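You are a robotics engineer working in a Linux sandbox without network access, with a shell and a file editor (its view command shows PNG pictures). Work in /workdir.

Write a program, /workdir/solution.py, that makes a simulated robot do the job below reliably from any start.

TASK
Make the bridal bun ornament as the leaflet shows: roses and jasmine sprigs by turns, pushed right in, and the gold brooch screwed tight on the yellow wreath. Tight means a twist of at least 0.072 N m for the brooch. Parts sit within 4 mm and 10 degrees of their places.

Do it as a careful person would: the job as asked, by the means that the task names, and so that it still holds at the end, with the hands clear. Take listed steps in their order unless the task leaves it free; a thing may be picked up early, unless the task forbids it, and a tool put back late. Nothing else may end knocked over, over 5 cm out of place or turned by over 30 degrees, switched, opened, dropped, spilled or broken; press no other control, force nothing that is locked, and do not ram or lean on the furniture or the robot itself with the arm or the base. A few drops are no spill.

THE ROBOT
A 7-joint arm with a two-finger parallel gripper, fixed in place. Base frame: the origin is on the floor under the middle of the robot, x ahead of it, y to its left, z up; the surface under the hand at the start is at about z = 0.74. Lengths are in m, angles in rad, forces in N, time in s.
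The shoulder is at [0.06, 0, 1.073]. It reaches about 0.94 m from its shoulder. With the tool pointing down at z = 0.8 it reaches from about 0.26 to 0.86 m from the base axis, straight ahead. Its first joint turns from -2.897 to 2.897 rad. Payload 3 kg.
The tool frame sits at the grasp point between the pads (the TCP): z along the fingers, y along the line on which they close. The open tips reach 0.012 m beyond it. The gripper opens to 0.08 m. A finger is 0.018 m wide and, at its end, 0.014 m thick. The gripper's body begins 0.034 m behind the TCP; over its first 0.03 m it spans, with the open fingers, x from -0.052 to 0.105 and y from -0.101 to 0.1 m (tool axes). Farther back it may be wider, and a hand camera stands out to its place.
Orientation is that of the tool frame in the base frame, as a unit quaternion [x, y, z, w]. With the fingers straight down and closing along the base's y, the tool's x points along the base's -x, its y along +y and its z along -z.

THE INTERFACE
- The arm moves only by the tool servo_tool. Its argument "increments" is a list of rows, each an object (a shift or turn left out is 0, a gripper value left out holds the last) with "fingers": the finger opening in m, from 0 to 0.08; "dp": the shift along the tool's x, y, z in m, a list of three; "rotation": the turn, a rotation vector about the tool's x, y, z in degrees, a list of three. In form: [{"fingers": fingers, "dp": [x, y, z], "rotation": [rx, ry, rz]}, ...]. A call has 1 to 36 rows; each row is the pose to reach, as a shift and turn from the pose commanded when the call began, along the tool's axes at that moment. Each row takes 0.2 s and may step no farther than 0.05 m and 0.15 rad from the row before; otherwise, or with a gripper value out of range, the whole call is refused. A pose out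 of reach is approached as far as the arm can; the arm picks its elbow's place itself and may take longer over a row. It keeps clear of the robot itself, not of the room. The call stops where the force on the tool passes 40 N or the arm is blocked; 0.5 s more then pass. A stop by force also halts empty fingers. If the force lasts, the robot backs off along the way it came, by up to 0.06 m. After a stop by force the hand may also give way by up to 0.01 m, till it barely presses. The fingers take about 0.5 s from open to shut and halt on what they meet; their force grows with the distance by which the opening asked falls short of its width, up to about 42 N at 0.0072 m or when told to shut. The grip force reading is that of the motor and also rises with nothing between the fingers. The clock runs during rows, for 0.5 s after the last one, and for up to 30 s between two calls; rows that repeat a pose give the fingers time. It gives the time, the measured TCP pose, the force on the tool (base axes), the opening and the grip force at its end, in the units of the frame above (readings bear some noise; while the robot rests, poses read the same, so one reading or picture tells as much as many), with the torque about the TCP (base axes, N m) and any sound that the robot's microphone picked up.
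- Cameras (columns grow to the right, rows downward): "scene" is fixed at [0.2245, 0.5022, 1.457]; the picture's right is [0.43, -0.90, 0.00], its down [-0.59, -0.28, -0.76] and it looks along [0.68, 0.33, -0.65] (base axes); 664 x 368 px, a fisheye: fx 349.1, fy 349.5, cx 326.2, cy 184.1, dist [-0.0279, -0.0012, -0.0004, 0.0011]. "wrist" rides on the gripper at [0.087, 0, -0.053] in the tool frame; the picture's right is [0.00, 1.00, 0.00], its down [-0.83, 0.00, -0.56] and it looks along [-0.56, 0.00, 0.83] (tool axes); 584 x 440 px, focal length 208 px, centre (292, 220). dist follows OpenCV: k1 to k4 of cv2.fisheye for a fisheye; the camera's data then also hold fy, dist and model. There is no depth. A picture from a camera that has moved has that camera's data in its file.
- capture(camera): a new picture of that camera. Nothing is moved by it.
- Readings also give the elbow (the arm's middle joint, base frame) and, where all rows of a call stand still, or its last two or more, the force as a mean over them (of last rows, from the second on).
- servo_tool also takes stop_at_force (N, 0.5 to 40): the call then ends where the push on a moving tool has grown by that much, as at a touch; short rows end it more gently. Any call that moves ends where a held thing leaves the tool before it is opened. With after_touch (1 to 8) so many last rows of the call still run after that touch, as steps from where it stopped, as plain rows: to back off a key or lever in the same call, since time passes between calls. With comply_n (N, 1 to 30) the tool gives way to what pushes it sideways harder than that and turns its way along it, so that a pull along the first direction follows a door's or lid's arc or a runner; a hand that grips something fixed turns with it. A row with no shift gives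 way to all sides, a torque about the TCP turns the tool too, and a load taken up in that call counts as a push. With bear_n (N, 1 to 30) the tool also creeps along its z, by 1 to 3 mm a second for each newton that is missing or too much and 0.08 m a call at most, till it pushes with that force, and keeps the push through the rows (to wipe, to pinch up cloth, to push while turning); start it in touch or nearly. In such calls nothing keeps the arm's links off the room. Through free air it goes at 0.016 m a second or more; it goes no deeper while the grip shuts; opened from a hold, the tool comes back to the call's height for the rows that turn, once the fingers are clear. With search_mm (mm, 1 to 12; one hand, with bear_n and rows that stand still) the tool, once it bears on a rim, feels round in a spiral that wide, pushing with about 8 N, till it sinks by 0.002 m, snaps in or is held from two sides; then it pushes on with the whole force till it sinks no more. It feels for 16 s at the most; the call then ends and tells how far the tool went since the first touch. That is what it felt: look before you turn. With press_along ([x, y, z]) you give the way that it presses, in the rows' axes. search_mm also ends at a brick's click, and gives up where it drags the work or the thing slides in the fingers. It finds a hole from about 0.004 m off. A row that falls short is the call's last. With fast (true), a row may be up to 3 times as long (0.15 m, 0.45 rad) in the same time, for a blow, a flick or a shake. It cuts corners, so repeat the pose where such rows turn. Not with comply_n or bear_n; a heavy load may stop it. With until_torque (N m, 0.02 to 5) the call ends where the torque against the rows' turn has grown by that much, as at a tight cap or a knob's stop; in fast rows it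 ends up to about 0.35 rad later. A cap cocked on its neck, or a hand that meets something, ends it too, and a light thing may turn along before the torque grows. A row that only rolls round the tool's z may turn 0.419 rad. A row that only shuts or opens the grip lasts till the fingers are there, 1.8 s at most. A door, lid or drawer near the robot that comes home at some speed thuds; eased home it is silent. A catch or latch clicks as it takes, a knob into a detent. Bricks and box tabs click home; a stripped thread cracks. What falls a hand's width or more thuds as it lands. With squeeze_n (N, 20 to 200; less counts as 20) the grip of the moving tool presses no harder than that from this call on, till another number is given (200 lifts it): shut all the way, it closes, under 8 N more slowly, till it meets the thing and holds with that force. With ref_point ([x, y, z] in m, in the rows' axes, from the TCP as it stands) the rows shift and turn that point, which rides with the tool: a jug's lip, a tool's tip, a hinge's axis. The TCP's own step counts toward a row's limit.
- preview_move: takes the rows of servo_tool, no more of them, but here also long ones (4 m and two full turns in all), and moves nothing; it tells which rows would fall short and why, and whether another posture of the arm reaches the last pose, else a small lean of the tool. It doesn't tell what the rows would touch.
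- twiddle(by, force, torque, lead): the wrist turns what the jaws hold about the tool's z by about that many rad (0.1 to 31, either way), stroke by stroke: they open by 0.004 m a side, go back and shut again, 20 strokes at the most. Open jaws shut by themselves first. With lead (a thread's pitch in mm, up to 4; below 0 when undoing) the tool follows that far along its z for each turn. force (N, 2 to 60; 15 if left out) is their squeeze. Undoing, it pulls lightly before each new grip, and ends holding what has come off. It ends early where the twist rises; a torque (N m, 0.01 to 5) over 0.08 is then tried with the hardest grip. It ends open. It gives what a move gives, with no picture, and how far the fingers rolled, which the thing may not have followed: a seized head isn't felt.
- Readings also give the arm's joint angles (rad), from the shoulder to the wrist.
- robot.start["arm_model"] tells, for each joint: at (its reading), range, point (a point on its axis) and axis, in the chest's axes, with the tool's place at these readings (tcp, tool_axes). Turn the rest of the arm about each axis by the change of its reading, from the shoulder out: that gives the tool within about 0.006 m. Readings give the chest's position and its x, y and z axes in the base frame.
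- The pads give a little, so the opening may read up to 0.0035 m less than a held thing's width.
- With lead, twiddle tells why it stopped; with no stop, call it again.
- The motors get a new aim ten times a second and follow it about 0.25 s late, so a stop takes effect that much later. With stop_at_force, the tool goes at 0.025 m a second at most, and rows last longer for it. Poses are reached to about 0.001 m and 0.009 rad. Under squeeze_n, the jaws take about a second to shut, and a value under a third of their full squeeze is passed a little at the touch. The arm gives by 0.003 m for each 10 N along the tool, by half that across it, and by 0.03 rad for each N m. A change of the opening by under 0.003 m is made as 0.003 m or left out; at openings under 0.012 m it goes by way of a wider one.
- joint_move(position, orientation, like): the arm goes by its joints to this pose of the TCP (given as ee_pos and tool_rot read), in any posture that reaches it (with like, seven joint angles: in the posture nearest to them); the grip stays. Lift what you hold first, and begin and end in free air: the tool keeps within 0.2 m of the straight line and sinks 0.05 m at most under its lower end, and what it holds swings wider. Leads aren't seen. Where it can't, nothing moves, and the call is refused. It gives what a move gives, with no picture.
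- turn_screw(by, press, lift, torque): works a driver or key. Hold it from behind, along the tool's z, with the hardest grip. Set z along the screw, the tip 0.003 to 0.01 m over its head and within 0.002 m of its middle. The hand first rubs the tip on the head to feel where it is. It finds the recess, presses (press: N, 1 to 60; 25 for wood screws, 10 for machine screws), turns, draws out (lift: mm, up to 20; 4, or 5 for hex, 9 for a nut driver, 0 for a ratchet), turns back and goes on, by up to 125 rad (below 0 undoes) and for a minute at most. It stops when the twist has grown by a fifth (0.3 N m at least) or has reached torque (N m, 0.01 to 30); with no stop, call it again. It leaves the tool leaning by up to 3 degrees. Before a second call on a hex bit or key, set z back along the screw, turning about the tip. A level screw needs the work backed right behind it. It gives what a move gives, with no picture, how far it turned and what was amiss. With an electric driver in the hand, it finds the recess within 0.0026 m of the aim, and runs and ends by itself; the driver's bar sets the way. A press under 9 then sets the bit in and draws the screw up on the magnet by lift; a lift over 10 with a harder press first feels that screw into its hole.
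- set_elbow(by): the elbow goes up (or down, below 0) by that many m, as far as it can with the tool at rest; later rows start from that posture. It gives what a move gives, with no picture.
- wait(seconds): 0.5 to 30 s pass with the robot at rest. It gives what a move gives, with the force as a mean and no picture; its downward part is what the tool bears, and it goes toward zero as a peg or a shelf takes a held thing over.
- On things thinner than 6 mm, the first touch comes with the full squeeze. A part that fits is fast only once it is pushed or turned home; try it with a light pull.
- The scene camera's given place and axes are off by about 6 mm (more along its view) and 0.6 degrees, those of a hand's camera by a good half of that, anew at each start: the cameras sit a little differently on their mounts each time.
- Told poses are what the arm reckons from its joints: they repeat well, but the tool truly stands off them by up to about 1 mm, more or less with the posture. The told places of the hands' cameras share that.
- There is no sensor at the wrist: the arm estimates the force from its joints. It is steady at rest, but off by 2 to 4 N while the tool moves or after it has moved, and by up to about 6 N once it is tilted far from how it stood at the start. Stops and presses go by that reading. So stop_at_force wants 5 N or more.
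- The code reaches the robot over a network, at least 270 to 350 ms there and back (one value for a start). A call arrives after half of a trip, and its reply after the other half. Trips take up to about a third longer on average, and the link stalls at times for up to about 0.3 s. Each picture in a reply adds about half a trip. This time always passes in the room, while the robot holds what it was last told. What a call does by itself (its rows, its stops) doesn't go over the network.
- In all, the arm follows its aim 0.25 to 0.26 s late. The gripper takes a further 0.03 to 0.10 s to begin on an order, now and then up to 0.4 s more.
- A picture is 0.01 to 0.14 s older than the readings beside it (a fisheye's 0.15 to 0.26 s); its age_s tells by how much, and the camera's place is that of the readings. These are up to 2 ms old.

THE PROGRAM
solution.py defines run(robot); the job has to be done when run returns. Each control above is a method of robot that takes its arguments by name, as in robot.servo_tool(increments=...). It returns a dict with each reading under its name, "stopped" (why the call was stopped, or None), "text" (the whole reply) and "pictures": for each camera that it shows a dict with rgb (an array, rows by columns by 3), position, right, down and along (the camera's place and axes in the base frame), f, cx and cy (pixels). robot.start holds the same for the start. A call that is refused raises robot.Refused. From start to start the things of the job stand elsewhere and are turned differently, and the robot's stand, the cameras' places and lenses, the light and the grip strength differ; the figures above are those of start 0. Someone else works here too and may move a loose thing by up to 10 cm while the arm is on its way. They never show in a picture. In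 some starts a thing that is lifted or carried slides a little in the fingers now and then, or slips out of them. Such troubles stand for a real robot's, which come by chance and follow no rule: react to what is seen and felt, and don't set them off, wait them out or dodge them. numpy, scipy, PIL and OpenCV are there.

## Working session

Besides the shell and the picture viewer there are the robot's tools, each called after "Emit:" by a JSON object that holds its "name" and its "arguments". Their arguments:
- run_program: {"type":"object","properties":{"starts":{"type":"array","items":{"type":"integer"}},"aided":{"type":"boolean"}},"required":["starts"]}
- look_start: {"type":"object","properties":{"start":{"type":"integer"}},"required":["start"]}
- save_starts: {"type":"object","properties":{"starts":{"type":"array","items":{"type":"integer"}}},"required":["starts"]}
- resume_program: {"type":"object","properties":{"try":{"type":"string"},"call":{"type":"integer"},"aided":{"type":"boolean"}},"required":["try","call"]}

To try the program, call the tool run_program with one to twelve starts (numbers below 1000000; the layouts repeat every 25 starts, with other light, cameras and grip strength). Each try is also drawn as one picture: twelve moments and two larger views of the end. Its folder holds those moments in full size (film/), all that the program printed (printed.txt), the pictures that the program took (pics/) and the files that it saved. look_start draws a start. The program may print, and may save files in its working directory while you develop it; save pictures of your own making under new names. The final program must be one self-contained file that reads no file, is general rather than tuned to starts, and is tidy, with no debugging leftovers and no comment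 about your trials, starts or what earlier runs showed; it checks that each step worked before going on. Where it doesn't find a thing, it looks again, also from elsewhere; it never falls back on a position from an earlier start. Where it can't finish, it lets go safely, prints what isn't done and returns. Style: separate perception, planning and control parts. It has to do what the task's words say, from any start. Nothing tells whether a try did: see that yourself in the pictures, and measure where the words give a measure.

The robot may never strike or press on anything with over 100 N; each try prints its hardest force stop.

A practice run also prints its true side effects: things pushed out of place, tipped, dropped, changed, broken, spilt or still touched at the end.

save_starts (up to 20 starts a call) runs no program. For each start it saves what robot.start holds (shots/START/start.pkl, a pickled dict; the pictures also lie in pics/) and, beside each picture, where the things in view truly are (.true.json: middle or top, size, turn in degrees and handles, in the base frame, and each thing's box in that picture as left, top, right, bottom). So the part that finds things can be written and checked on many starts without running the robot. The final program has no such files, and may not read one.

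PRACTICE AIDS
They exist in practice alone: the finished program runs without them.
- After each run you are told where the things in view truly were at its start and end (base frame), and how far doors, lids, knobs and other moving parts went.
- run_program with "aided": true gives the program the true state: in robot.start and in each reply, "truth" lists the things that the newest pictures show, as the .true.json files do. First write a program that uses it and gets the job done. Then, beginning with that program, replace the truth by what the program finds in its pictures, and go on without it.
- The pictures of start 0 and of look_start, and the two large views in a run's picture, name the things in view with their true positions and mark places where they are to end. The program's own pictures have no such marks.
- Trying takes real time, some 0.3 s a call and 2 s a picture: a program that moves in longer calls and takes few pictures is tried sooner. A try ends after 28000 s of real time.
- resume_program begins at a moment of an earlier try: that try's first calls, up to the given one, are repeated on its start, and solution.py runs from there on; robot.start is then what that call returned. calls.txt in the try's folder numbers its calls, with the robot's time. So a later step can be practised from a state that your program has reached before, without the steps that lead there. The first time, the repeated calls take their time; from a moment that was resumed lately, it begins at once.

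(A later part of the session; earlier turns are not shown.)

```bash
cd /workdir && cat src/40_job.py
```

```text
class Scout:
    """Takes the camera round, and keeps what is known: the bench, the loose parts, the seats
    that are taken with the height of the part over its home, how far aside of its seat's axis each of
    these was last seen, and how many parts have been searched for in vain."""

    def __init__(self, rig):
        self.rig, self.bench, self.calibrated = rig, None, False
        self.loose, self.taken, self.aside, self.lost = [], {}, {}, 0

    def parts(self, without=None):
        return ([part for part in self.loose if part is not without]
                + [seated_part(self.bench, seat).raised(height)
                   for seat, height in self.taken.items() if seat != without])

    def obstacles(self, without=None):
        return obstacles_at(self.bench, self.parts(without))

    def free_seats(self, kind):
        return [seat for seat in SEATS[kind] if seat not in self.taken]

    def missing(self, kinds=SEATS):
        """How many parts of these kinds are neither known to lie somewhere, nor seated, nor held."""
        known = [part.kind for part in (*self.parts(), self.rig.held) if part]
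        return sum(max(len(SEATS[kind]) - known.count(kind), 0) for kind in kinds)

    def look(self, target, eye, yaw, obstacles=None):
        """A view of the target from about that eye and yaw."""
        rig, obstacles = self.rig, obstacles or self.obstacles()
        opening = WIDE_OPEN if rig.grip is None else None
        poses = vantages(rig.arm, obstacles, target, eye, yaw, opening or rig.opening, rig.held)
        rig.travel(poses[:, None], obstacles, opening)
        return rig.view()

    def tour(self, stops):
        """Views from those of the stops that can be reached. A stop is (target, eye, yaw in
        degrees) in the board's frame."""
        board, views = self.bench.board, []
        facing = np.arctan2(board[1, 0], board[0, 0])
        for target, eye, yaw in stops:
            with suppress(Setback):
                views.append(self.look(carry(board, target), carry(board, eye), facing + np.radians(yaw)))
        if len(views) < 2:
            raise Setback("the camera cannot be taken round")
        return views

    def close_ups(self, target, yaw=None):
        """Two near views of a spot, from either side."""
        yaw = yaw_and_lean(self.rig.pose[:3, :3])[0] if yaw is None else yaw
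        eye = target + 0.14 * UP - 0.04 * heading(yaw)
        eyes = sorted((eye + side * heading(yaw + np.pi / 2) for side in (-0.05, 0.05)),
                      key=lambda eye: norm(eye - carry(self.rig.pose, CAMERA_ON_TOOL)))
        return [self.look(target, eye, yaw) for eye in eyes]

    def overlook(self, spot):
        bearing = self.rig.arm.bearing(spot)
        return self.look(spot, spot + 0.38 * UP - 0.15 * heading(bearing), bearing,
                         None if self.bench else unknown_room())

    def seek_board(self):
        """Follows what shows of the board, or else looks round, till one view holds all of it."""
        view = self.rig.view()
        ahead = self.rig.arm.bearing(self.rig.pose[:3, 3])
        for swing in (0.0, 0.7, -0.7, 1.4, -1.4):
            for _ in range(3):
                board, whole = find_board(view)
                if whole:
                    return board, view
                if board is None or norm(board[:2, 3]) > 0.95:
                    break
                view = self.overlook(board[:3, 3])
            view = self.overlook(0.6 * heading(ahead + swing) + TABLE_Z * UP)
        raise Setback("the board is not to be seen")

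    def map_bench(self):
        """Finds the board, calibrates the camera on it and maps all that lies round it."""
        board, overview = self.seek_board()
        self.rig.camera.learn_colours(overview, board)
        self.bench = survey_bench([overview], board, find_bun([overview], board, board[:3, :3]))
        views = [overview, *self.tour(FRONT_STOPS + BUN_STOPS + BACK_STOPS)]
        frames = calibrate(self.rig.camera, views, board, find_bun(views, board, board[:3, :3]))
        if frames is None:
            raise Setback("the views of the board do not agree")
        self.bench, self.calibrated = survey_bench(views, *frames), True
        self.loose = find_parts(views, self.bench)

    def place_bun(self, views, guess):
        """Places the bun anew near a guess: by the blooms in it, and more finely by its free
        eyelets or by what is on its post. Tells whether the views show it there."""
        pins = [seated_part(replace(self.bench, bun=guess), seat).raised(height)
                for seat, height in self.taken.items() if seat not in SEATED_TOPS]
        rough = fit_blooms(views, guess, pins) if len(pins) > 6 else None
        guess = guess if rough is None else rough
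        bun = refit(guess, lambda pose, reach: [mark for view in views
                                                for mark in bun_marks(view, pose, reach, self.taken)], 2)
        if bun is None:
            top = "brooch" if "brooch" in self.taken else "wreath"
            disc_seen = fit_disc(views, Part(top, carry(guess, SEATED_TOPS[top] * UP), UP))
            bun = shifted(guess, (disc_seen.centre - guess[:3, 3]) * [1, 1, 0]) if disc_seen else rough
        if bun is not None:
            self.bench = replace(self.bench, bun=bun)
        return bun is not None

    def survey(self):
        """Looks over the whole bench and places the board, the bun and all parts anew."""
        for _ in range(2):
            views = self.tour(SURVEY_STOPS)
            board = refit(self.bench.board, lambda pose, reach: [mark for view in views
                                                                 for mark in holder_marks(view, pose, reach)], 8)
            if board is not None:
                break
            self.bench = replace(self.bench, board=self.seek_board()[0])
        else:
            raise Setback("the board cannot be placed")
        self.bench = replace(self.bench, board=board)
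        if not (self.place_bun(views, self.bench.bun)
                or self.place_bun(views, find_bun(views, board, self.bench.bun[:3, :3], self.taken))):
            raise Setback("the bun cannot be placed")
        self.loose = []
        self.gather(views)
        if self.missing() > self.lost:
            self.gather(self.check_seats(), BUN_LEVELS)
        if self.missing() > self.lost:
            self.gather(views + self.tour(WIDER_STOPS))
        self.lost = self.missing()

    def gather(self, views, heights=TABLE_LEVELS):
        self.loose += find_parts(views, self.bench, self.parts(), heights)

    def inspect(self, part, yaw=None):
        """Places a part and its neighbours anew from close by, and gives the part."""
        views = self.close_ups(part.centre, yaw)
        near = [other for other in self.loose if norm(other.centre - part.centre) < 0.075
                and all(view.shows(other.balls[:, :3]).all() for view in views)]
        found = {}
        for old in dict.fromkeys([part, *near]):
            self.loose.remove(old)
            found[old] = find_again(views, self.bench, old, self.parts())
            self.loose += [found[old]] if found[old] else []
        if self.missing():
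            self.gather(views)
        if found[part] is None:
            raise Setback(f"the {part.kind} is not where it was")
        return found[part]

    def sight_bun(self, yaw=None):
        """Places the bun anew from close by, and gives the views."""
        views = self.close_ups(carry(self.bench.bun, PLATE_HEIGHT * UP), yaw)
        if not self.place_bun(views, self.bench.bun):
            self.lost = -1
            raise Setback("the bun is not where it was")
        return views

    def measure_seat(self, views, seat):
        """Notes how far in a seat's part is; tells whether the views show it there."""
        home = seated_part(self.bench, seat)
        covered = seat == "wreath" and "brooch" in self.taken
        seen = home if covered else find_seated(views, self.bench, home, self.parts(seat))
        if seen is not None:
            self.taken[seat] = seen.height_over(home)
            self.aside[seat] = seen.centre - home.at(self.taken[seat])
        return seen is not None

    def check_seats(self):
        """Measures all seated parts and looks whether a missing one has slipped into a seat. A seat counts
        as free again if its part hasn't been seen there since the hand was at it and not even its colour
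        shows, from a second side either. Gives the views."""
        unseen, yaw, shown = list(self.taken), None, set()
        for _ in range(2):
            views = self.sight_bun(yaw)
            unseen = [seat for seat in unseen if not self.measure_seat(views, seat) and seat not in self.aside]
            for seat in unseen:
                if all(shows_colour(view, seated_part(self.bench, seat).raised(self.taken[seat])) for view in views):
                    shown.add(seat)
            if not unseen:
                break
            yaw = yaw_and_lean(self.rig.pose[:3, :3])[0] - np.copysign(1.2, self.rig.arm.roll(self.rig.pose))
        for seat in set(unseen) - shown:
            del self.taken[seat]
        for kind in SEATS:
            for seat in self.free_seats(kind):
                if self.missing([kind]):
                    self.measure_seat(views, seat)
        return views


class Job:
    """The steps of the job."""

    def __init__(self, robot):
        self.rig = Rig(robot)
        self.scout = Scout(self.rig)
        self.pick = None
        self.tried, self.judged, self.finished = [], [], []
        self.nudged, self.tight = 0, False

    def unfinished_seats(self):
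        """The taken seats whose part isn't right home."""
        return [seat for seat, height in self.scout.taken.items()
                if height > RIGHT_HOME or (seat == "brooch" and not self.tight)]

    def resting_places(self, kind):
        """Where a part can be laid down and stays easy to grip once all pins are in."""
        scout = self.scout
        pins = [seated_part(scout.bench, seat) for seat in range(10)]
        return resting_places(self.rig.arm, obstacles_at(scout.bench, scout.parts() + pins), scout.bench, kind)

    def plan(self, parts, seats):
        """The picks for the easiest of the parts; makeshift grips only come in where no square
        one is good, and a pick like one that has failed comes late."""
        arm, scout = self.rig.arm, self.scout
        places, plans = self.resting_places(parts[0].kind), []
        for picks_of in (square_picks, makeshift_picks):
            for part in parts:
                obstacles = scout.obstacles(part)
                picks = [replace(pick, cost=pick.cost + RETRY_COST * likeness(pick.pose, self.tried))
                         for pick in picks_of(arm, obstacles, part)]
                plans += with_sequels(arm, obstacles, scout.bench, picks, seats, places)
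                plans.sort(key=lambda pick: pick.cost)
                if plans and (picks_of is makeshift_picks or plans[0].cost < RETRY_COST):
                    break
            if plans and plans[0].cost < GOOD_COST:
                break
            parts = [plans[0].part] if plans else parts
        return [pick for pick in plans if pick.part is plans[0].part][:16]

    def go_to(self, options):
        """Goes to where the last straight move of the best reachable pick or placing begins;
        empty fingers are set for it first."""
        rig = self.rig
        if not options:
            raise Setback("there is no room for the hand")
        options = in_order(rig.arm, rig.pose, options, self.tried)
        if rig.grip is None:
            rig.ready_fingers(options[0].opening, self.scout.obstacles())
            options = [option for option in options if option.opening == options[0].opening]
        try:
            options = [options[rig.travel([option.way() for option in options], self.scout.obstacles())]]
        finally:
            self.tried.append(options[0].pose)
        return options[0]

    def take(self, picks):
        """Grips a part and lifts it."""
        rig, scout = self.rig, self.scout
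        self.pick = pick = self.go_to(picks)
        self.nudged = 0
        seen = glimpse(rig.view(), scout.bench, pick.part, scout.parts(pick.part))
        if seen is None or norm(seen.centre - pick.part.centre) > 0.003:
            raise Setback(f"the {pick.part.kind} has moved")
        try:
            if rig.feel_to(pick.pose) > 0.004:
                raise Setback("the hand met something on its way down")
            rig.shut_on(pick.grip)
            held = pick.part.moved(np.linalg.inv(rig.pose))
            held.centre[1] = pick.grip.held.centre[1]
            rig.grip = replace(pick.grip, held=held)
        finally:
            rig.slide(pick.way()[0])
        rig.check_hold()
        scout.loose.remove(pick.part)

    def sight_held(self):
        """Measures how the part lies in the fingers, and gives the view."""
        rig, scout = self.rig, self.scout
        rig.check_hold()
        view, expected = rig.pinched(rig.view()), rig.held.moved(rig.pose)
        seen = glimpse(view, scout.bench, expected, scout.parts())
        if seen is None or norm(seen.centre - expected.centre) > 0.005 or seen.axis @ expected.axis < np.cos(0.17):
            raise Setback(f"the {expected.kind} has slid in the fingers")
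        rig.grip.held = seen.moved(np.linalg.inv(rig.pose))
        return view

    def let_go(self, placing):
        rig = self.rig
        rig.grip = None
        if rig.opening < placing.opening - 0.002:
            rig.set_fingers(placing.opening)
        rig.slide(frame(rig.pose[:3, :3], placing.way()[0, :3, 3]))

    def lay_down(self):
        """Lays the held part in a clear spot, or else back where it was."""
        rig, scout = self.rig, self.scout
        try:
            placing = self.go_to(layings(rig.arm, scout.obstacles(), rig.grip, self.resting_places(rig.held.kind))[:40])
        except Setback:
            if rig.grip is None:
                raise
            placing = self.go_to([self.pick.undone()])
        rig.feel_to(placing.pose, 0.003)
        scout.loose.append(placing.part)
        self.let_go(placing)

    def bring_home(self, placing):
        """Takes the held part into its seat and tells how far over its home it may still be. A
        pin that fits tightly slides back in the light grip; it is left standing in its eyelet."""
        rig, scout, how = self.rig, self.scout, HANDLING[placing.part.kind]
        home, before = seated_part(scout.bench, placing.seat), self.sight_held()
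        placing.pose = aligned(placing.pose, rig.held, placing.part)
        try:
            rig.feel_to(aligned(placing.pose, rig.held, home.raised(how.engaged + 0.008)), 0.004)
            rig.feel_to(aligned(placing.pose, rig.held, home.raised(how.probe)), 0.002)
            slid = 0.0
            if home.kind in PIN_KINDS:
                slid = slide_between(before, rig.pinched(rig.view()), rig.held, scout.bench, scout.parts())
            elif home.kind == "wreath":
                self.sight_held()
            height = np.inf if slid is None else rig.held.moved(rig.pose).height_over(home) + slid
            if height > how.engaged:
                raise Setback(f"the {home.kind} does not go in")
        except Setback:
            rig.slide(placing.way()[0], 0.004)
            raise
        if how.probe > placing.part.height_over(home) + 0.001 and slid < 0.0023:
            rig.feel_to(placing.pose, 0.002)
        return height

    def run_down(self):
        """Spins the brooch down the free part of its thread."""
        self.rig.grip = None
        for _ in range(2):
            self.rig.call("twiddle", by=FREE_RUN / 2, force=15, torque=0.06, lead=1.0)
            if "twist" in self.rig.stopped:
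                break

    def screw_tight(self):
        """Turns the brooch, which stands between the open fingers, on till it is tight."""
        rig, how, firm = self.rig, HANDLING["brooch"], 0
        height = rig.pose[2, 3]
        for _ in range(16):
            rig.wind_back([*rig.pose[:2, 3], height])
            rig.set_fingers(how.pinch)
            if not rig.feels_hold():
                rig.set_fingers(how.release)
                return
            angle = 0.0
            while np.isfinite(angle) and firm < FIRM_TWISTS and rig.roll_left() > 2 * SHORT_TWIST:
                angle = rig.twist()
                firm = firm + 1 if angle < SHORT_TWIST else 0
            rig.ease_off(how.release)
            self.tight = firm == FIRM_TWISTS
            if self.tight:
                return

    def fit(self, seats):
        """Sets the held part in one of the seats, if it is held well enough for that."""
        rig, scout = self.rig, self.scout
        placings = seatings(rig.arm, scout.obstacles(), scout.bench, rig.grip, seats)
        if placings:
            best = in_order(rig.arm, rig.pose, placings, self.tried)[0]
            scout.sight_bun(yaw_and_lean(best.pose[:3, :3])[0])
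            placing = self.go_to(seatings(rig.arm, scout.obstacles(), scout.bench, rig.grip, seats))
            scout.taken[placing.seat] = self.bring_home(placing)
            self.finished = [seat for seat in self.finished if seat != placing.seat]
            if placing.seat == "brooch":
                self.run_down()
                self.screw_tight()
            self.let_go(placing)
            if placing.part.kind not in PIN_KINDS:
                scout.check_seats()

    def straighten(self, placing, height, aside):
        """Sets the fingertips on a pin that stands cocked in its eyelet and draws its head onto the axis."""
        rig, axis = self.rig, placing.part.axis
        if placing.part.kind in PIN_KINDS and height > 0.0035 and norm(aside) > 0.0025:
            rig.slide(shifted(rig.pose, aside))
            rig.push_to(shifted(placing.pose, aside + (height - 0.002) * axis), TOUCH)
            rig.slide(shifted(rig.pose, -1.6 * aside - 0.0015 * axis), 0.001, stop_at_force=2 * TOUCH)

    def finish(self, seat):
        """Pushes a seated part right in with the fingertips, harder each time that it is needed,
        or screws the brooch on further; then looks how it sits."""
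        rig, scout = self.rig, self.scout
        home = seated_part(scout.bench, seat)
        placing = self.go_to(finishings(rig.arm, scout.obstacles(seat), home, scout.taken[seat]))
        force, beyond = PRESSES[self.finished.count(seat)]
        self.finished.append(seat)
        aside = scout.aside.pop(seat, 0 * UP)
        if seat == "brooch":
            rig.feel_to(placing.pose)
            self.screw_tight()
        else:
            self.straighten(placing, scout.taken[seat], aside)
            rig.push_to(shifted(placing.pose, -beyond * home.axis), force)
        scout.taken[seat] = 0.0
        self.let_go(placing)
        scout.check_seats()
        if seat in scout.taken and seat not in self.unfinished_seats():
            self.tried = []

    def nudge(self, part):
        """Pushes a part with a fingertip to where it is easier to grip; tells whether there is a way to."""
        rig, scout = self.rig, self.scout
        placings = nudges(rig.arm, scout.obstacles(part), scout.bench, part)
        self.nudged += 1
        if placings:
            placing = self.go_to(placings)
            shift = placing.part.centre - part.centre
            if rig.feel_to(placing.pose) < 0.004:
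                short = rig.feel_to(shifted(placing.pose, shift + NUDGE_SLACK * unit(shift)))
                scout.loose[scout.loose.index(part)] = replace(part, centre=placing.part.centre - short * unit(shift))
                rig.slide(shifted(rig.pose, 0.003 * (UP - unit(shift))))
            rig.slide(shifted(rig.pose, placing.back))
        return bool(placings)

    def awkward(self, picks):
        """Whether the best of the picks is too shallow to trust, or picks there have failed twice."""
        if not picks:
            return True
        held, spot = picks[0].grip.held, picks[0].pose[:3, 3]
        return (held.middle[2] > HANDLING[held.kind].trusted
                or sum(norm(pose[:3, 3] - spot) < 0.015 for pose in self.tried) > 1)

    def advance(self, parts, seats):
        """Takes the easiest of the parts and, if the grip allows, sets it in one of the seats; one
        that lies awkwardly is nudged instead. Tells whether any of them can be gripped."""
        picks = self.plan(parts, seats) if parts else []
        if not picks:
            return False
        part = self.scout.inspect(picks[0].part, yaw_and_lean(picks[0].pose[:3, :3])[0])
        seats = seats if part.kind in PIN_KINDS or part.axis[2] > UPRIGHT else ()
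        picks = self.plan([part], seats)
        if not (self.awkward(picks) and self.nudged < 2 and self.nudge(part)):
            self.take(picks)
            self.fit(seats)
        return True

    def clear_round_bun(self):
        """Takes up a part that the pins would hem in; tells whether there was one."""
        scout = self.scout
        for part in list(scout.loose):
            if all(norm(part.centre - spot) > 0.01 for spot in self.judged):
                seats = scout.free_seats("rose") if part.kind == "rose" else ()
                moved = hemmed_in(self.rig.arm, scout.bench, part) and self.advance([part], seats)
                self.judged.append(part.centre)
                if moved:
                    return True
        return False

    def add_part(self):
        """Takes up the next part in the leaflet's order, or else a pin that lies in its way;
        tells whether there was one."""
        scout = self.scout
        for kind in filter(scout.free_seats, SEATS):
            wanted = [part for part in scout.loose if part.kind == kind]
            in_the_way = [pin for pin in scout.loose if pin.kind in PIN_KINDS and pin.kind != kind
                          and any(norm(pin.centre - part.centre) < 0.06 for part in wanted)]
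            if kind == "brooch" and "wreath" not in scout.taken:
                break
            if (self.advance(wanted, scout.free_seats(kind)) or self.advance(in_the_way, ())
                    or any(self.nudged < 5 and self.nudge(scout.inspect(part)) for part in wanted[:1])):
                return True
        return False

    def step(self):
        """Does the next thing that is to be done; tells whether there was one."""
        scout = self.scout
        unfinished = [seat for seat in self.unfinished_seats() if self.finished.count(seat) < len(PRESSES)]
        if not scout.calibrated:
            scout.map_bench()
        elif scout.missing() > scout.lost:
            scout.survey()
        elif self.rig.grip:
            self.lay_down()
        elif unfinished:
            self.finish(unfinished[0])
        else:
            return self.clear_round_bun() or self.add_part()
        return True

    def work(self):
        setbacks = 0
        for _ in range(MAX_STEPS):
            try:
                if not self.step():
                    break
            except Setback as setback:
                print(f"Trying again: {setback}.")
                setbacks += 1
                if setbacks > MAX_SETBACKS:
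                    break

    def leave(self):
        """Lays down what is still held, takes the hand clear and tells what isn't done."""
        rig, scout = self.rig, self.scout
        with suppress(Setback):
            if rig.grip:
                self.lay_down()
            if scout.bench:
                scout.overlook(scout.bench.bun[:3, 3])
        undone = [f"{len(scout.free_seats(kind))} x {kind} not fitted" for kind in filter(scout.free_seats, SEATS)]
        undone += [f"a {seated_part(scout.bench, seat).kind} not right home" for seat in self.unfinished_seats()]
        print(f"Not done: {', '.join(undone)}." if undone else "The ornament is finished.")


def run(robot):
    job = Job(robot)
    job.work()
    job.leave()
```

```bash
cd /workdir && cat src/00_head.py src/03_const.py src/20_arm.py; cat dev/w17.py; cat dev/ed.py
```

```text
"""Makes the bridal bun ornament: five roses and five jasmine sprigs by turns in the
bun's eyelets, then the wreath on the post, then the brooch screwed down on it.

The file has four parts: geometry, perception (wrist camera only), planning and control.
"""
from contextlib import suppress
from dataclasses import dataclass, field, replace
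from functools import cached_property, lru_cache, partial
from itertools import product

import cv2
import numpy as np
from scipy import ndimage
from scipy.optimize import least_squares
from scipy.spatial import KDTree
from scipy.spatial.distance import cdist
from scipy.spatial.transform import Rotation

# =============================================================================
# The parts' measures (m). The board frame lies in the middle of the board's top face,
# x along the board and y away from the robot. A pin's places count along its axis from
# the middle of the head, towards the bloom.
# =============================================================================

TABLE_Z = 0.74
BOARD_HALF = np.array([0.32, 0.115])
BOARD_THICK = 0.012

HOLDERS = np.array([(side * x, y, 0.026) for side in (-1, 1) for x, y in
                    ((0.135, -0.075), (0.135, 0.0), (0.135, 0.075), (0.2, -0.04), (0.2, 0.04))])
HOLDER_BORE = 0.0024
STANDS = np.array([(-0.275, 0.0, 0.008), (0.27, 0.0, 0.008)])

EYELET_RING, EYELET_HEIGHT, EYELET_RIM = 0.0448, 0.0567, 0.00575
EYELET_LEAN = np.radians(25.0)
PLATE_HEIGHT, PLATE_RADIUS, POST_HEIGHT = 0.063, 0.011, 0.082

LEAFLET_WIDTH, LEAFLET_LENGTH, LEAFLET_LEAN = 0.42, 0.282, np.radians(20.0)

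HEAD_TOP, CALYX_FOOT, PIN_TIP = 0.01, -0.018, -0.042
PIN_KINDS, SEATED_HEIGHT = ("rose", "jasmine"), 0.018

# The seats of each kind, in the leaflet's order: the eyelets by their numbers, then the post.
SEATS = {"rose": (0, 2, 4, 6, 8), "jasmine": (1, 3, 5, 7, 9), "wreath": ("wreath",), "brooch": ("brooch",)}
SEATED_TOPS = {"wreath": 0.075, "brooch": 0.092}

# The convex pieces of each kind of pin: their tint and outline as (place, radius).
STALK = (("stalk", ((PIN_TIP, 0.0005), (-0.04, 0.0013), (-0.037, 0.002), (CALYX_FOOT, 0.002))),
         ("stalk", ((CALYX_FOOT, 0.005), (-0.013, 0.0056))),
         ("stalk", ((-0.013, 0.0056), (-0.009, 0.0072))))
OUTLINES = {
    "rose": STALK + (("red", ((-0.009, 0.007), (-0.0065, 0.01), (-0.003, 0.0122),
                              (0.005, 0.0135), (0.008, 0.0103), (HEAD_TOP, 0.0068))),),
    "jasmine": STALK + (("white", ((-0.0055, 0.0078), (-0.0038, 0.0108), (0.0005, 0.013),
                                   (0.003, 0.0118), (0.0085, 0.0066), (0.0102, 0.0015))),),
}

# Rings of balls that fill each kind of part: (place, the ring's radius, the balls' radius, count).
PIN_BULK = ((0.0, 0.0038, 0.0102, 6), (-0.014, 0.0, 0.0065, 1), (-0.022, 0.0, 0.003, 1),
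            (-0.028, 0.0, 0.003, 1), (-0.034, 0.0, 0.003, 1), (-0.04, 0.0, 0.002, 1))
BULK = {"rose": PIN_BULK, "jasmine": PIN_BULK,
        "wreath": ((-0.008, 0.023, 0.0065, 16), (-0.008, 0.013, 0.005, 10), (-0.005, 0.004, 0.006, 6)),
        "brooch": ((-0.009, 0.007, 0.0105, 8),)}

# The wreath's and the brooch's face as rings of colour: (weight, tint, inner and outer radius),
# and the round edges on the wreath's top: (radius, colour weights that make the inside the brighter).
FACES = {"wreath": ((1.5, "yellow", 0.018, 0.026), (-1.5, "yellow", 0.0, 0.012),
                    (0.5, "white", 0.004, 0.009)),
         "brooch": ((0.8, "red", 0.0, 0.006), (0.9, "white", 0.009, 0.014))}
WREATH_EDGES = ((0.009, (0.3, 0.3, 0.3)), (0.0033, (-0.3, -0.3, -0.3)))

# Their skins, for when they lie anyhow: the outline as (place, radius) from the middle of the top round
# to the middle of the underside, with the tint up to each point. The wreath's two sides are alike.
SKINS = {"wreath": ((0.0, 0.009, "white"), (-0.001, 0.017, "green"), (0.0, 0.022, "yellow"),
                    (-0.002, 0.0275, "yellow"), (-0.0095, 0.0275, "yellow"), (-0.0115, 0.022, "yellow"),
                    (-0.0105, 0.017, "yellow"), (-0.0115, 0.009, "green"), (-0.0115, 0.0, "white")),
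         "brooch": ((0.001, 0.004, "red"), (0.0, 0.008, "red"), (0.0, 0.0125, "white"), (-0.0035, 0.015, "white"),
                    (-0.008, 0.0155, "gold"), (-0.013, 0.0155, "gold"), (-0.017, 0.0155, "gold"),
                    (-0.017, 0.012, "gold"), (-0.017, 0.007, "gold"), (-0.017, 0.0, "gold"))}

# The height of the brooch's middle as it lies on its face, on its side and on its back.
BROOCH_RESTS = (0.009, 0.0158, 0.0085)
# =============================================================================
# Planning
# =============================================================================

FAR, ROUTE_ROOM, CRUISE_Z, STRAIGHT_ELBOW = 0.04, 0.014, 1.1, 0.47
STATE_SCALE = np.array([1.0, 1.0, 1.0, 0.15, 0.15, 0.15, 0.0])
CLEAR_SIGHT = np.radians(20.0)
HOVER, PICK_ROOM = 0.045, (0.0005, 0.004)
RETRY_COST, REGRIP_COST, GOOD_COST = 2.0, 3.0, 5.5
ROLLS, FINE_ROLLS = np.radians(np.arange(0, 360, 10)), np.radians(np.arange(0, 360, 5))
SLANTS = np.radians([*range(-170, 181, 10), 35, 45, 55])

# The bounds of a makeshift grip: the tool's yaw, its pitch and its cant, and where the part's middle
# lies across and along the fingers.
MAKESHIFT_BOUNDS = {kind: np.array([(-4.0, -0.8, -0.38, -offset, 0.004), (4.0, 1.0, 0.38, offset, 0.017)])
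                    for kind, offset in {"rose": 0.005, "jasmine": 0.005, "wreath": 0.013, "brooch": 0.008}.items()}

# A nudge begins so far behind a part and goes so far before it touches. Its bounds:
# the tool's yaw, its pitch and its cant, and where the fingertip is beside and over the part's middle.
NUDGE_STANDOFF, NUDGE_SLACK = 0.0175, 0.009
NUDGE_BOUNDS = np.array([(-4.0, -0.8, -0.45, -0.005, -0.007), (4.0, 0.8, 0.45, 0.005, 0.003)])

# Where the camera stops to survey the bench, in the board's frame: (target, eye, yaw in degrees).
FRONT_STOPS = [((x, -0.03, 0), (0.9 * x, -0.14, 0.25), 90) for x in (0.28, -0.28)]
BUN_STOPS = [((0, 0, 0.03), eye, yaw) for eye, yaw in (
    ((-0.02, -0.01, 0.22), 20), ((0, -0.14, 0.2), 90), ((0.07, -0.02, 0.22), 175),
    ((0.02, 0.03, 0.24), 265))]
BACK_STOPS = [((x, 0.01, 0), (x, 0.04, 0.27), 255) for x in (-0.24, 0.26)]
SURVEY_STOPS = [FRONT_STOPS[0], ((0, -0.03, 0), (0, -0.14, 0.25), 90), FRONT_STOPS[1],
                BACK_STOPS[0], BUN_STOPS[3], BACK_STOPS[1]]
WIDER_STOPS = [((x, y, 0), (0.9 * x, y - 0.06, 0.22), yaw) for x, y, yaw in (
    (0.44, 0.08, 200), (0.44, -0.08, 150), (0.14, -0.1, 120), (-0.14, -0.1, 120), (-0.42, -0.08, 130),
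    (-0.38, 0.08, 140), (-0.12, 0.1, 230), (0.12, 0.1, 230))]


@dataclass(frozen=True)
class Handling:
    """How a kind of part is handled. Where there is a choice, each option ends with its cost."""
    width: float      # between the fingers
    pinch: float      # the opening that holds it without harm
    depths: tuple     # of its centre between the fingers
    trusted: float    # the depth of its middle beyond which a grip is unsure
    waist: float      # the place on its axis about which a grip is slanted
    openings: tuple   # of the fingers before they grip
    layings: tuple    # how far its axis may rise (degrees) as it is laid down, and its height then
    hover: float      # the height over its seat from which it goes straight in
    engaged: float    # the height under which the seat guides it
    probe: float      # the height at which that is checked
    shortfalls: tuple  # how far short of its seat it is let go
    release: float    # the opening that lets it go there
    room: tuple       # the least and the ample room for the hand there


PIN_HANDLING = Handling(
    width=0.027, pinch=0.023, depths=((0.004, 0.0), (0.0065, 0.25), (0.009, 1.2)), trusted=0.011, waist=0.0,
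    openings=((0.037, 0.0), (0.032, 0.5)),
    layings=((0, 0.015, 0.1), (15, 0.0155, 0.0), (-10, 0.0155, 0.3), (-20, 0.0155, 1.5), (30, 0.023, 1.0),
             (50, 0.034, 3.0), (-48, 0.015, 4.0), (-90, 0.012, 6.0)),
    hover=0.045, engaged=0.0233, probe=0.0165, shortfalls=((0.003, 0.0), (0.008, 0.5), (0.012, 1.2)),
    release=0.032, room=(0.002, 0.007))
HANDLING = {
    "rose": PIN_HANDLING,
    "jasmine": PIN_HANDLING,
    "wreath": Handling(
        width=0.057, pinch=0.046, depths=((0.004, 0.0),), trusted=0.0125, waist=0.0,
        openings=((0.07, 0.0), (0.063, 0.5)),
        layings=((90, 0.014, 0.0), (60, 0.026, 1.0)), hover=0.05, engaged=0.0175, probe=0.014,
        shortfalls=((0.014, 0.0),), release=0.0595, room=(-0.004, 0.002)),
    "brooch": Handling(
        width=0.0315, pinch=0.028, depths=((0.002, 0.0), (0.0045, 1.5)), trusted=0.015, waist=-0.007,
        openings=((0.045, 0.0), (0.038, 0.5)),
        layings=((90, 0.021, 0.0), (70, 0.024, 1.0), (50, 0.0255, 2.0), (0, 0.017, 4.0), (-15, 0.0165, 4.5)),
        hover=0.035, engaged=0.0095, probe=0.004, shortfalls=((0.004, 0.0),), release=0.048, room=(0.0, 0.007))}


class Arm:
    """The arm's kinematics, for many postures at once."""

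    def __init__(self, start):
        model = start["arm_model"]
        chest = frame(np.transpose(start["chest axes"]), start["chest position"])
        self.reading = np.array(model["at"])
        self.low, self.high = np.transpose(model["range"])
        self.low[3] = max(self.low[3], STRAIGHT_ELBOW)
        self.points = carry(chest, model["point"])
        self.axes = unit(np.array(model["axis"]) @ chest[:3, :3].T)
        tool_axes = Rotation.from_matrix(np.transpose(model["tool_axes"])).as_matrix()
        self.tool = chest @ frame(tool_axes, model["tcp"])
        self.shoulder = self.points[0]

    def chain(self, joints):
        """The tool's poses, and a point on each joint's axis with that axis."""
        pose = np.tile(np.eye(4), (len(joints), 1, 1))
        points, axes = [], []
        for point, axis, angles in zip(self.points, self.axes, (joints - self.reading).T):
            points.append(pose[:, :3, :3] @ point + pose[:, :3, 3])
            axes.append(pose[:, :3, :3] @ axis)
            rotation = turn(np.outer(angles, axis))
            pose = pose @ frame(rotation, point - rotation @ point)
        return pose @ self.tool, np.stack(points, 1), np.stack(axes, 1)

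    def solve(self, poses, joints, steps, mobility=np.ones(7)):
        """Postures near the given ones that reach the poses, and by how far they miss."""
        for step in range(steps + 1):
            tool, points, axes = self.chain(joints)
            error = np.hstack([poses[:, :3, 3] - tool[:, :3, 3],
                               0.2 * rotvec_of(poses[:, :3, :3] @ tool[:, :3, :3].swapaxes(1, 2))])
            if step < steps:
                effect = np.concatenate([np.cross(axes, tool[:, None, :3, 3] - points), 0.2 * axes], 2)
                moving = effect * mobility[:, None]
                gram = effect.swapaxes(1, 2) @ moving + 2e-5 * np.eye(6)
                change = (moving @ np.linalg.solve(gram, error[..., None]))[..., 0]
                joints = joints + change / np.maximum(1.0, np.abs(change).max(1, keepdims=True) / 0.4)
        return joints, norm(error)

    def bearing(self, points):
        offset = points - self.shoulder
        return np.arctan2(offset[..., 1], offset[..., 0])

    def roll(self, poses):
        """The tool's yaw against the arm's bearing, within the last joint's range."""
        middle = -(self.low[6] + self.high[6]) / 2
        yaw, _ = yaw_and_lean(poses[..., :3, :3])
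        return middle + wrap(yaw - self.bearing(poses[..., :3, 3]) - middle)

    def postures(self, poses):
        """For each pose the elbow-up posture and its strain; infinite if out of easy reach."""
        seed = np.tile([0.0, 0.7, 0.0, 1.6, 0.0, 0.8, 0.0], (len(poses), 1))
        seed[:, 0] = self.bearing(poses[:, :3, 3] - 0.2 * poses[:, :3, 2])
        seed[:, 6] = -self.roll(poses)
        joints, miss = self.solve(poses, seed, 14, np.array([1, 1, 0.15, 1, 0.6, 1, 0.6]))
        room = np.minimum(joints - self.low, self.high - joints).min(1)
        strain = (ramp(-joints[:, 3], -1.0, -0.6) + ramp(-room, -0.45, -0.15)
                  + ramp(-np.abs(joints[:, 5]), -0.35, -0.1) * (0.3 + np.abs(joints[:, 4]))
                  + 0.3 * np.abs(joints[:, 4]) + np.abs(joints[:, 2]))
        easy = (miss < 0.001) & (room > 0.15) & (np.abs(joints[:, 4]) < 1.9) & (np.abs(joints[:, 2]) < 0.7)
        return joints, np.where(easy, strain, np.inf)

    def balls(self, joints):
        """The centres of balls that cover the wrist, the forearm and the elbow, and their radii."""
        tool, points, axes = self.chain(joints)
        tip, fingers = tool[:, :3, 3], tool[:, :3, 2]
        elbow, wrist, forearm, hinge = points[:, 3], points[:, 5], axes[:, 4], axes[:, 5]
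        centres = [tip - 0.17 * fingers, tip - 0.21 * fingers, tip - 0.25 * fingers, wrist,
                   wrist + 0.075 * hinge, wrist - 0.075 * hinge,
                   wrist - 0.1 * forearm, wrist - 0.2 * forearm, wrist - 0.3 * forearm, elbow]
        radii = [0.047, 0.047, 0.047, 0.055, 0.056, 0.056, 0.08, 0.08, 0.07, 0.09]
        return np.stack(centres, 1), np.array(radii)


import re,glob,collections,numpy as np
C=collections.defaultdict(list);n=0
for f in sorted(glob.glob('/workdir/runs/0[345]*/dbg.txt')):
    take=None
    for l in open(f):
        if ' TAKE ' in l: take=l.split('TRUE')[0];kind=l.split()[3];mx=0;n+=kind in('rose','jasmine');rep=0
        m=re.search(r'(\w+) w([\d.]+)/([\d.]+) F',l)
        if m and take and kind in('rose','jasmine'):
            if m.group(1) in('let_go','ready_fingers','inspect','tour'): take=None;continue
            w,g=float(m.group(2)),float(m.group(3))
            if m.group(1)=='shut_on' and w<30: C[f.split('/')[3],kind].append((w,g))
            if g>5 and w>5 and not rep: print(f.split('/')[3],take,l[:40].strip());rep=1
print(n)
for (r,k),v in C.items():
    if k=='jasmine' and r>'050': print(r,' '.join(f'{w}/{g}' for w,g in v[:9]))
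def sub(f,a,b,n=1):
    f=_p(f);s=open(f).read();assert a in s,(f,a);open(f,'w').write(s.replace(a,b,n))
def cut(f,a,b,new):
    f=_p(f);s=open(f).read();i=s.index(a);j=s.index(b,i) if b else len(s);open(f,'w').write(s[:i]+new+s[j:])
def add(f,new): open(_p(f),'a').write(new)
def _p(f):
    import glob
    return glob.glob(f'/workdir/src/{f:02d}_*')[0] if isinstance(f,int) else '/workdir/'+f
```

```bash
cd /workdir && python dev/w17.py | cut -c1-170 | tail -50; grep -l squeeze_n dev/*.py old/* 2>/dev/null | head; grep -n "squeeze_n" dev/*.py | head -10 | cut -c1-200
```

```text
051_start67 812s v104 TAKE jasmine [162,-82,13] tilt 91 a90d4 c4.1 lean 1  818.2 shut_on w22.9/6.9 F[0,0,0]
051_start67 999s v126 TAKE jasmine [-224,61,13] tilt 89 a68k65d6 c8.1 lean 19  1005.9 shut_on w23.4/7.8 F[-1,0,0]
051_start68 789s v107 TAKE jasmine [-275,-75,12] tilt 91 a35d6 c2.5 lean 56  795.6 shut_on w17.6/9.5 F[2,2,0]  stop
051_start72 948s v115 TAKE jasmine [-197,66,14] tilt 88 a-67k55d6 c7.6 lean 20  955.0 shut_on w18.1/15.8 F[0,1,-1]  st
051_start73 77s v12 TAKE rose [-117,103,11] tilt 75 a42k51d8 c8.1 lean 24  83.4 shut_on w17.7/13.0 F[0,2,1]  stop
051_start73 107s v16 TAKE rose [-114,103,13] tilt 73 a46k49d7 c8.3 lean 12  113.8 shut_on w18.2/16.6 F[1,3,4]  sto
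051_start83 959s v111 TAKE jasmine [-130,157,1] tilt 90 a-62k40d7 c8.4 lean 26  967.1 take w18.0/10.4 F[-1,0,0] err [-
054_start63 440s v65 TAKE rose [-165,76,13] tilt 89 a-93k-58d4 c6.7 lean 4  446.4 shut_on w23.5/6.3 F[0,0,0]
054_start84 290s v41 TAKE rose [-358,15,0] tilt 139 a-130d6 c4.4 lean 9  295.6 shut_on w23.2/7.3 F[-2,0,1]
054_start84 957s v123 TAKE jasmine [252,-75,13] tilt 91 a40d6 c2.0 lean 51  981.5 bring_home w16.8/11.5 F[1,-3,2]
054_start86 324s v38 TAKE rose [249,-78,13] tilt 72 a40d6 c0.8 lean 32  331.1 shut_on w17.2/14.9 F[-1,0,-1]  s
054_start86 612s v79 TAKE jasmine [135,-1,44] tilt 0 a-10d4 c0.3 lean 10  618.6 shut_on w22.5/6.4 F[-1,0,2]
056_start112 330s v45 TAKE rose [-304,46,14] tilt 58 a-50d6 c4.3 lean 9  337.3 take w18.2/11.9 F[-1,-1,1] err [
056_start114 60s v11 TAKE jasmine [-121,43,13] tilt 90 a85k13d8 c6.8 lean 7  66.4 shut_on w22.1/32.5 F[0,1,1]
056_start115 1838s v250 TAKE rose [78,143,2] tilt 71 a-56k-40d6 c6.9 lean 9  1845.1 shut_on w17.8/15.8 F[-1,2,-1]
056_start116 57s v11 TAKE jasmine [131,22,14] tilt 88 a-74k-64d6 c7.7 lean 8  64.1 shut_on w19.0/14.6 F[2,3,1]  stop
056_start116 141s v17 TAKE jasmine [128,19,16] tilt 67 a-50k53d6 c7.2 lean 7  148.0 shut_on w18.7/14.6 F[-1,2,1]  st
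056_start116 369s v44 TAKE rose [-249,74,12] tilt 91 a60d6 c1.2 lean 31  377.7 shut_on w24.0/9.1 F[1,2,1]
056_start116 559s v69 TAKE rose [111,156,0] tilt 91 a-77k69d8 c8.3 lean 14  566.3 shut_on w19.2/14.3 F[0,1,0]  sto
056_start116 701s v89 TAKE rose [125,23,13] tilt 71 a68k-15d6 c6.4 lean 2  707.7 shut_on w22.8/8.7 F[0,2,1]
056_start116 1454s v192 TAKE jasmine [186,-99,14] tilt 58 a40d9 c4.5 lean 21  1460.3 shut_on w17.8/10.9 F[-1,2,0]  s
056_start116 1613s v213 TAKE jasmine [-196,157,2] tilt 99 a-77k12d5 c5.1 lean 23  1619.7 shut_on w18.0/12.8 F[0,1,2]  st
056_start117 60s v12 TAKE jasmine [107,-68,13] tilt 90 a90k-39d4 c7.6 lean 0  67.2 shut_on w18.4/12.0 F[-2,-1,1]  st
056_start117 99s v16 TAKE jasmine [110,-67,13] tilt 89 a87k-52d4 c9.6 lean 1  106.2 shut_on w18.9/14.3 F[-1,-2,1]  s
056_start117 1014s v129 TAKE jasmine [-246,-75,13] tilt 72 a35d6 c1.9 lean 37  1020.2 shut_on w17.8/11.1 F[-1,0,2]  s
889
051_start57 23.7/1.4 23.5/1.5 23.5/2.0 23.9/1.5 24.4/1.9 23.5/1.6 24.1/2.1 23.7/1.6 23.9/2.6
051_start67 23.9/3.3 23.6/1.3 24.7/2.9 23.8/2.6 22.5/13.3 23.9/2.2 22.9/6.9 24.1/2.7 23.8/1.0
051_start68 23.6/2.2 23.8/1.8 23.3/2.0 23.4/2.2 23.2/1.3 17.6/9.5 23.8/2.5 23.0/3.2 23.9/2.3
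051_start69 20.5/3.4 22.5/1.2 23.2/1.4 21.5/2.7 21.5/2.8 23.5/2.3 23.0/1.3 23.2/2.7 23.5/2.3
051_start70 22.9/1.4 23.0/1.4 21.9/2.5 21.8/2.3 23.1/2.2 23.5/3.6 23.6/3.0 23.6/2.9 20.8/2.8
051_start71 22.9/1.3 23.6/2.9 22.9/1.9 22.9/2.6 22.9/1.9 22.6/2.1 22.9/4.2 22.9/2.3 22.9/1.2
051_start72 23.4/4.4 23.2/0.1 23.1/0.9 23.1/1.7 23.2/1.1 22.2/1.9 22.2/2.2 21.9/2.0 21.9/1.6
051_start73 22.2/1.9 22.0/1.6 23.2/1.7 23.4/2.2 23.4/2.3 23.2/1.7 23.2/1.4 22.0/1.7 22.2/2.2
051_start74 22.9/1.3 22.7/1.8 22.5/2.2 23.6/2.5 23.0/2.2 22.9/2.2 23.0/2.0 22.7/1.8 22.9/2.7
051_start83 24.3/2.1 24.5/2.5 24.0/1.1 23.6/2.2 23.6/1.6 23.8/2.3 24.1/1.9 23.6/1.9 24.5/3.4
051_start84 22.8/2.0 23.6/1.9 23.2/2.2 22.4/0.1 22.8/1.3 23.2/2.1 23.2/1.7 23.2/2.6 24.4/2.8
051_start86 23.1/2.3 23.4/1.0 22.7/1.0 22.7/1.3 23.7/2.1 23.7/2.5 23.0/0.6 23.4/2.6
054_start62 22.2/1.6 22.2/1.4 22.8/2.1 22.5/1.2 23.7/3.2 22.2/1.8 22.2/1.8 23.4/2.3 23.4/2.1
054_start63 23.5/2.6 23.5/1.6 22.8/2.2 22.8/2.3 22.4/1.5 22.4/1.4 22.8/2.4 22.4/1.2 22.8/2.0
054_start69 23.2/1.0 22.5/2.5 23.2/1.2 22.0/2.0 22.0/2.1 21.7/2.6 22.0/3.5 23.5/2.5 21.7/1.7
054_start84 20.8/3.4 23.2/0.8 22.8/3.7 23.2/4.1 23.6/2.3 23.6/2.2 23.2/2.5 22.4/2.1 23.2/0.6
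054_start86 23.1/2.3 22.5/6.4 23.8/2.7 22.9/1.5 22.7/1.2 23.7/2.3 22.7/1.5 22.7/1.3 23.4/2.3
056_start109 23.0/1.9 23.8/3.2 23.8/2.3 23.4/2.1 23.8/2.5 23.8/1.0 24.1/2.8 23.8/3.1 23.8/1.5
056_start112 23.9/2.4 23.9/2.8 23.9/2.0 23.4/1.8 23.4/2.1 23.1/1.5 23.4/1.5 23.4/1.3 23.4/2.4
056_start113 21.5/3.8 23.7/1.3 21.5/2.5 21.5/2.4 22.6/0.4 22.9/1.3 22.2/1.7 22.2/1.9 23.3/1.5
056_start114 22.1/32.5 23.1/1.2 24.1/0.1 21.1/1.4 21.8/2.2 21.8/1.8 21.1/1.9 21.5/2.9 23.1/1.4
056_start115 23.8/2.0 22.1/2.1 22.1/1.5 22.4/2.2 22.4/2.4 23.4/1.7 22.4/2.0 22.4/2.4 21.5/4.1
056_start116 19.0/14.6 23.3/0.3 20.6/18.9 18.7/14.6 23.5/1.9 23.3/1.7 23.3/2.2 17.8/10.9 23.3/0.3
056_start117 18.4/12.0 23.5/1.2 18.9/14.3 23.2/1.8 23.2/1.6 23.2/2.8 21.9/2.6 21.9/2.5 22.1/2.0
dev/s13.py
dev/s14.py
dev/s13.py:20:                        rows([min(op,pick.opening*1000)],squeeze_n=200)
dev/s13.py:24:                rows([pick.opening*1000],squeeze_n=200);rig.slide(pick.way()[0])
dev/s13.py:27:Q={'squeeze_n':20}
dev/s14.py:20:                rows([pick.opening*1000],squeeze_n=200);rig.slide(pick.way()[0])
```

```bash
cd /workdir && cat dev/s13.py | cut -c1-220; echo ------; cat dev/s14.py | cut -c1-220; ls runs | head -100 | tr '\n' ' '; grep -l "squeeze_n" runs/*/calls.txt 2>/dev/null
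```

```text
exec(open('/workdir/dev/rt.py').read())
def run(robot):
    j=resumed(robot,RUN,VIEW);s=j.scout;rig=j.rig
    def rows(ws,**k):
        rig.call('servo_tool',increments=[{'fingers':w/1000} if w else {} for w in ws],**k)
        return f"{rig.opening*1000:.1f}/{rig.squeeze}"+('L' if rig.stopped else '')
    try:
        todo=[p for p in s.loose if p.kind in PIN_KINDS]
        todo=[(min([k.cost for k in square_picks(rig.arm,s.obstacles(p),p)]+[99]),i,p) for i,p in enumerate(todo)]
        for c,_,p in sorted(todo)[:NP]:
            try:
                p=min(s.loose,key=lambda q:norm(q.centre-p.centre))
                mk=lambda p:sorted(square_picks(rig.arm,s.obstacles(p),p),key=lambda k:k.cost+(0 if can_seat(k.grip) else 3))[:10]
                p=s.inspect(p,yaw_and_lean(mk(p)[0].pose[:3,:3])[0]);pick=j.go_to(mk(p));rig.feel_to(pick.pose)
                print(p.kind,mm(p.at(-.016),0),gname(pick.grip),'tilt',round(np.degrees(angle_between(p.axis,UP))))
                out={n:[] for n in S};dead=0
                for rep in range(REPS):
                    for n,(op,calls,k) in S.items():
                        if dead>2: break
                        rows([min(op,pick.opening*1000)],squeeze_n=200)
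                        o=[rows(ws,**k) for ws in calls]+[rows([0,0])];out[n].append(' '.join(o))
                        dead=dead+1 if rig.squeeze<.3 else 0
                for n in S: print('  ',n,' | '.join(out[n]))
                rows([pick.opening*1000],squeeze_n=200);rig.slide(pick.way()[0])
            except Setback as e: print(e)
    finally: save(s)
Q={'squeeze_n':20}
RUN,VIEW,NP,REPS='034_start28',9,6,3
S={'Q23.5':(37,[[23.5]],Q),'P23.5':(37,[[23.5]],{}),'T23.5':(29,[[23.5]],{}),'R22  ':(37,[[22]],{}),'S20.5':(37,[[20.5]],Q),'A20.5':(37,[[20.5]],{})}
------
exec(open('/workdir/dev/rt.py').read())
def run(robot):
    j=resumed(robot,RUN,VIEW);s=j.scout;rig=j.rig
    def rows(ws,**k):
        rig.call('servo_tool',increments=[{'fingers':w/1000} if w else {} for w in ws],**k)
        return f"{rig.opening*1000:.1f}/{rig.squeeze}"+('L' if rig.stopped else '')
    try:
        todo=[p for p in s.loose if p.kind in PIN_KINDS]
        todo=[(min([k.cost for k in square_picks(rig.arm,s.obstacles(p),p)]+[99]),i,p) for i,p in enumerate(todo)]
        for c,_,p in sorted(todo)[:NP]:
            try:
                p=min(s.loose,key=lambda q:norm(q.centre-p.centre))
                mk=lambda p:sorted(square_picks(rig.arm,s.obstacles(p),p),key=lambda k:k.cost+(0 if can_seat(k.grip) else 3))[:10]
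                p=s.inspect(p,yaw_and_lean(mk(p)[0].pose[:3,:3])[0]);pick=j.go_to(mk(p));rig.feel_to(pick.pose)
                print(p.kind,mm(p.at(-.016),0),gname(pick.grip),'tilt',round(np.degrees(angle_between(p.axis,UP))))
                w=W.pop(0);out=[]
                for rep in range(REPS):
                    out.append(rows([w]));rows([37])
                print('  ',w,' '.join(out))
                rows([pick.opening*1000],squeeze_n=200);rig.slide(pick.way()[0])
            except Setback as e: print(e)
    finally: save(s)
RUN,VIEW,NP,REPS='034_start28',9,7,26
W=[23,22,23,23,24,24,22]
004_start0 005_start5 006_start9 007_start11 008_start0 008_start1 008_start2 008_start3 008_start4 008_start5 008_start6 008_start7 009_start0 010_start10 010_start11 010_start12 010_start13 010_start14 010_start15 010_start16 010_start8 010_start9 011_start17 011_start18 011_start19 011_start20 011_start21 011_start22 011_start23 011_start24 012_start4 013_start1 014_start1 015_start1 016_start1 017_start1 018_start1 019_start1 020_start1 021_start1 022_start1 023_start1 024_start1 025_start1 026_start3 027_start0 027_start3 028_start4 029_start4 030_start4 031_start4 032_start4 033_start4 034_start27 034_start28 034_start36 034_start45 035_start28 036_start28 037_start28 038_start45 039_start1 040_start27 040_start28 041_start27 042_start32 042_start36 042_start45 042_start46 043_start0 043_start10 043_start12 043_start13 043_start18 043_start19 043_start4 043_start6 044_start19 045_start6 046_start25 047_start51 047_start54 047_start55 047_start56 047_start58 047_start59 047_start60 047_start62 047_start63 047_start64 047_start65 047_start66 048_start59 049_start59 050_start59 051_start57 051_start67 051_start68 051_start69 051_start70 
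```

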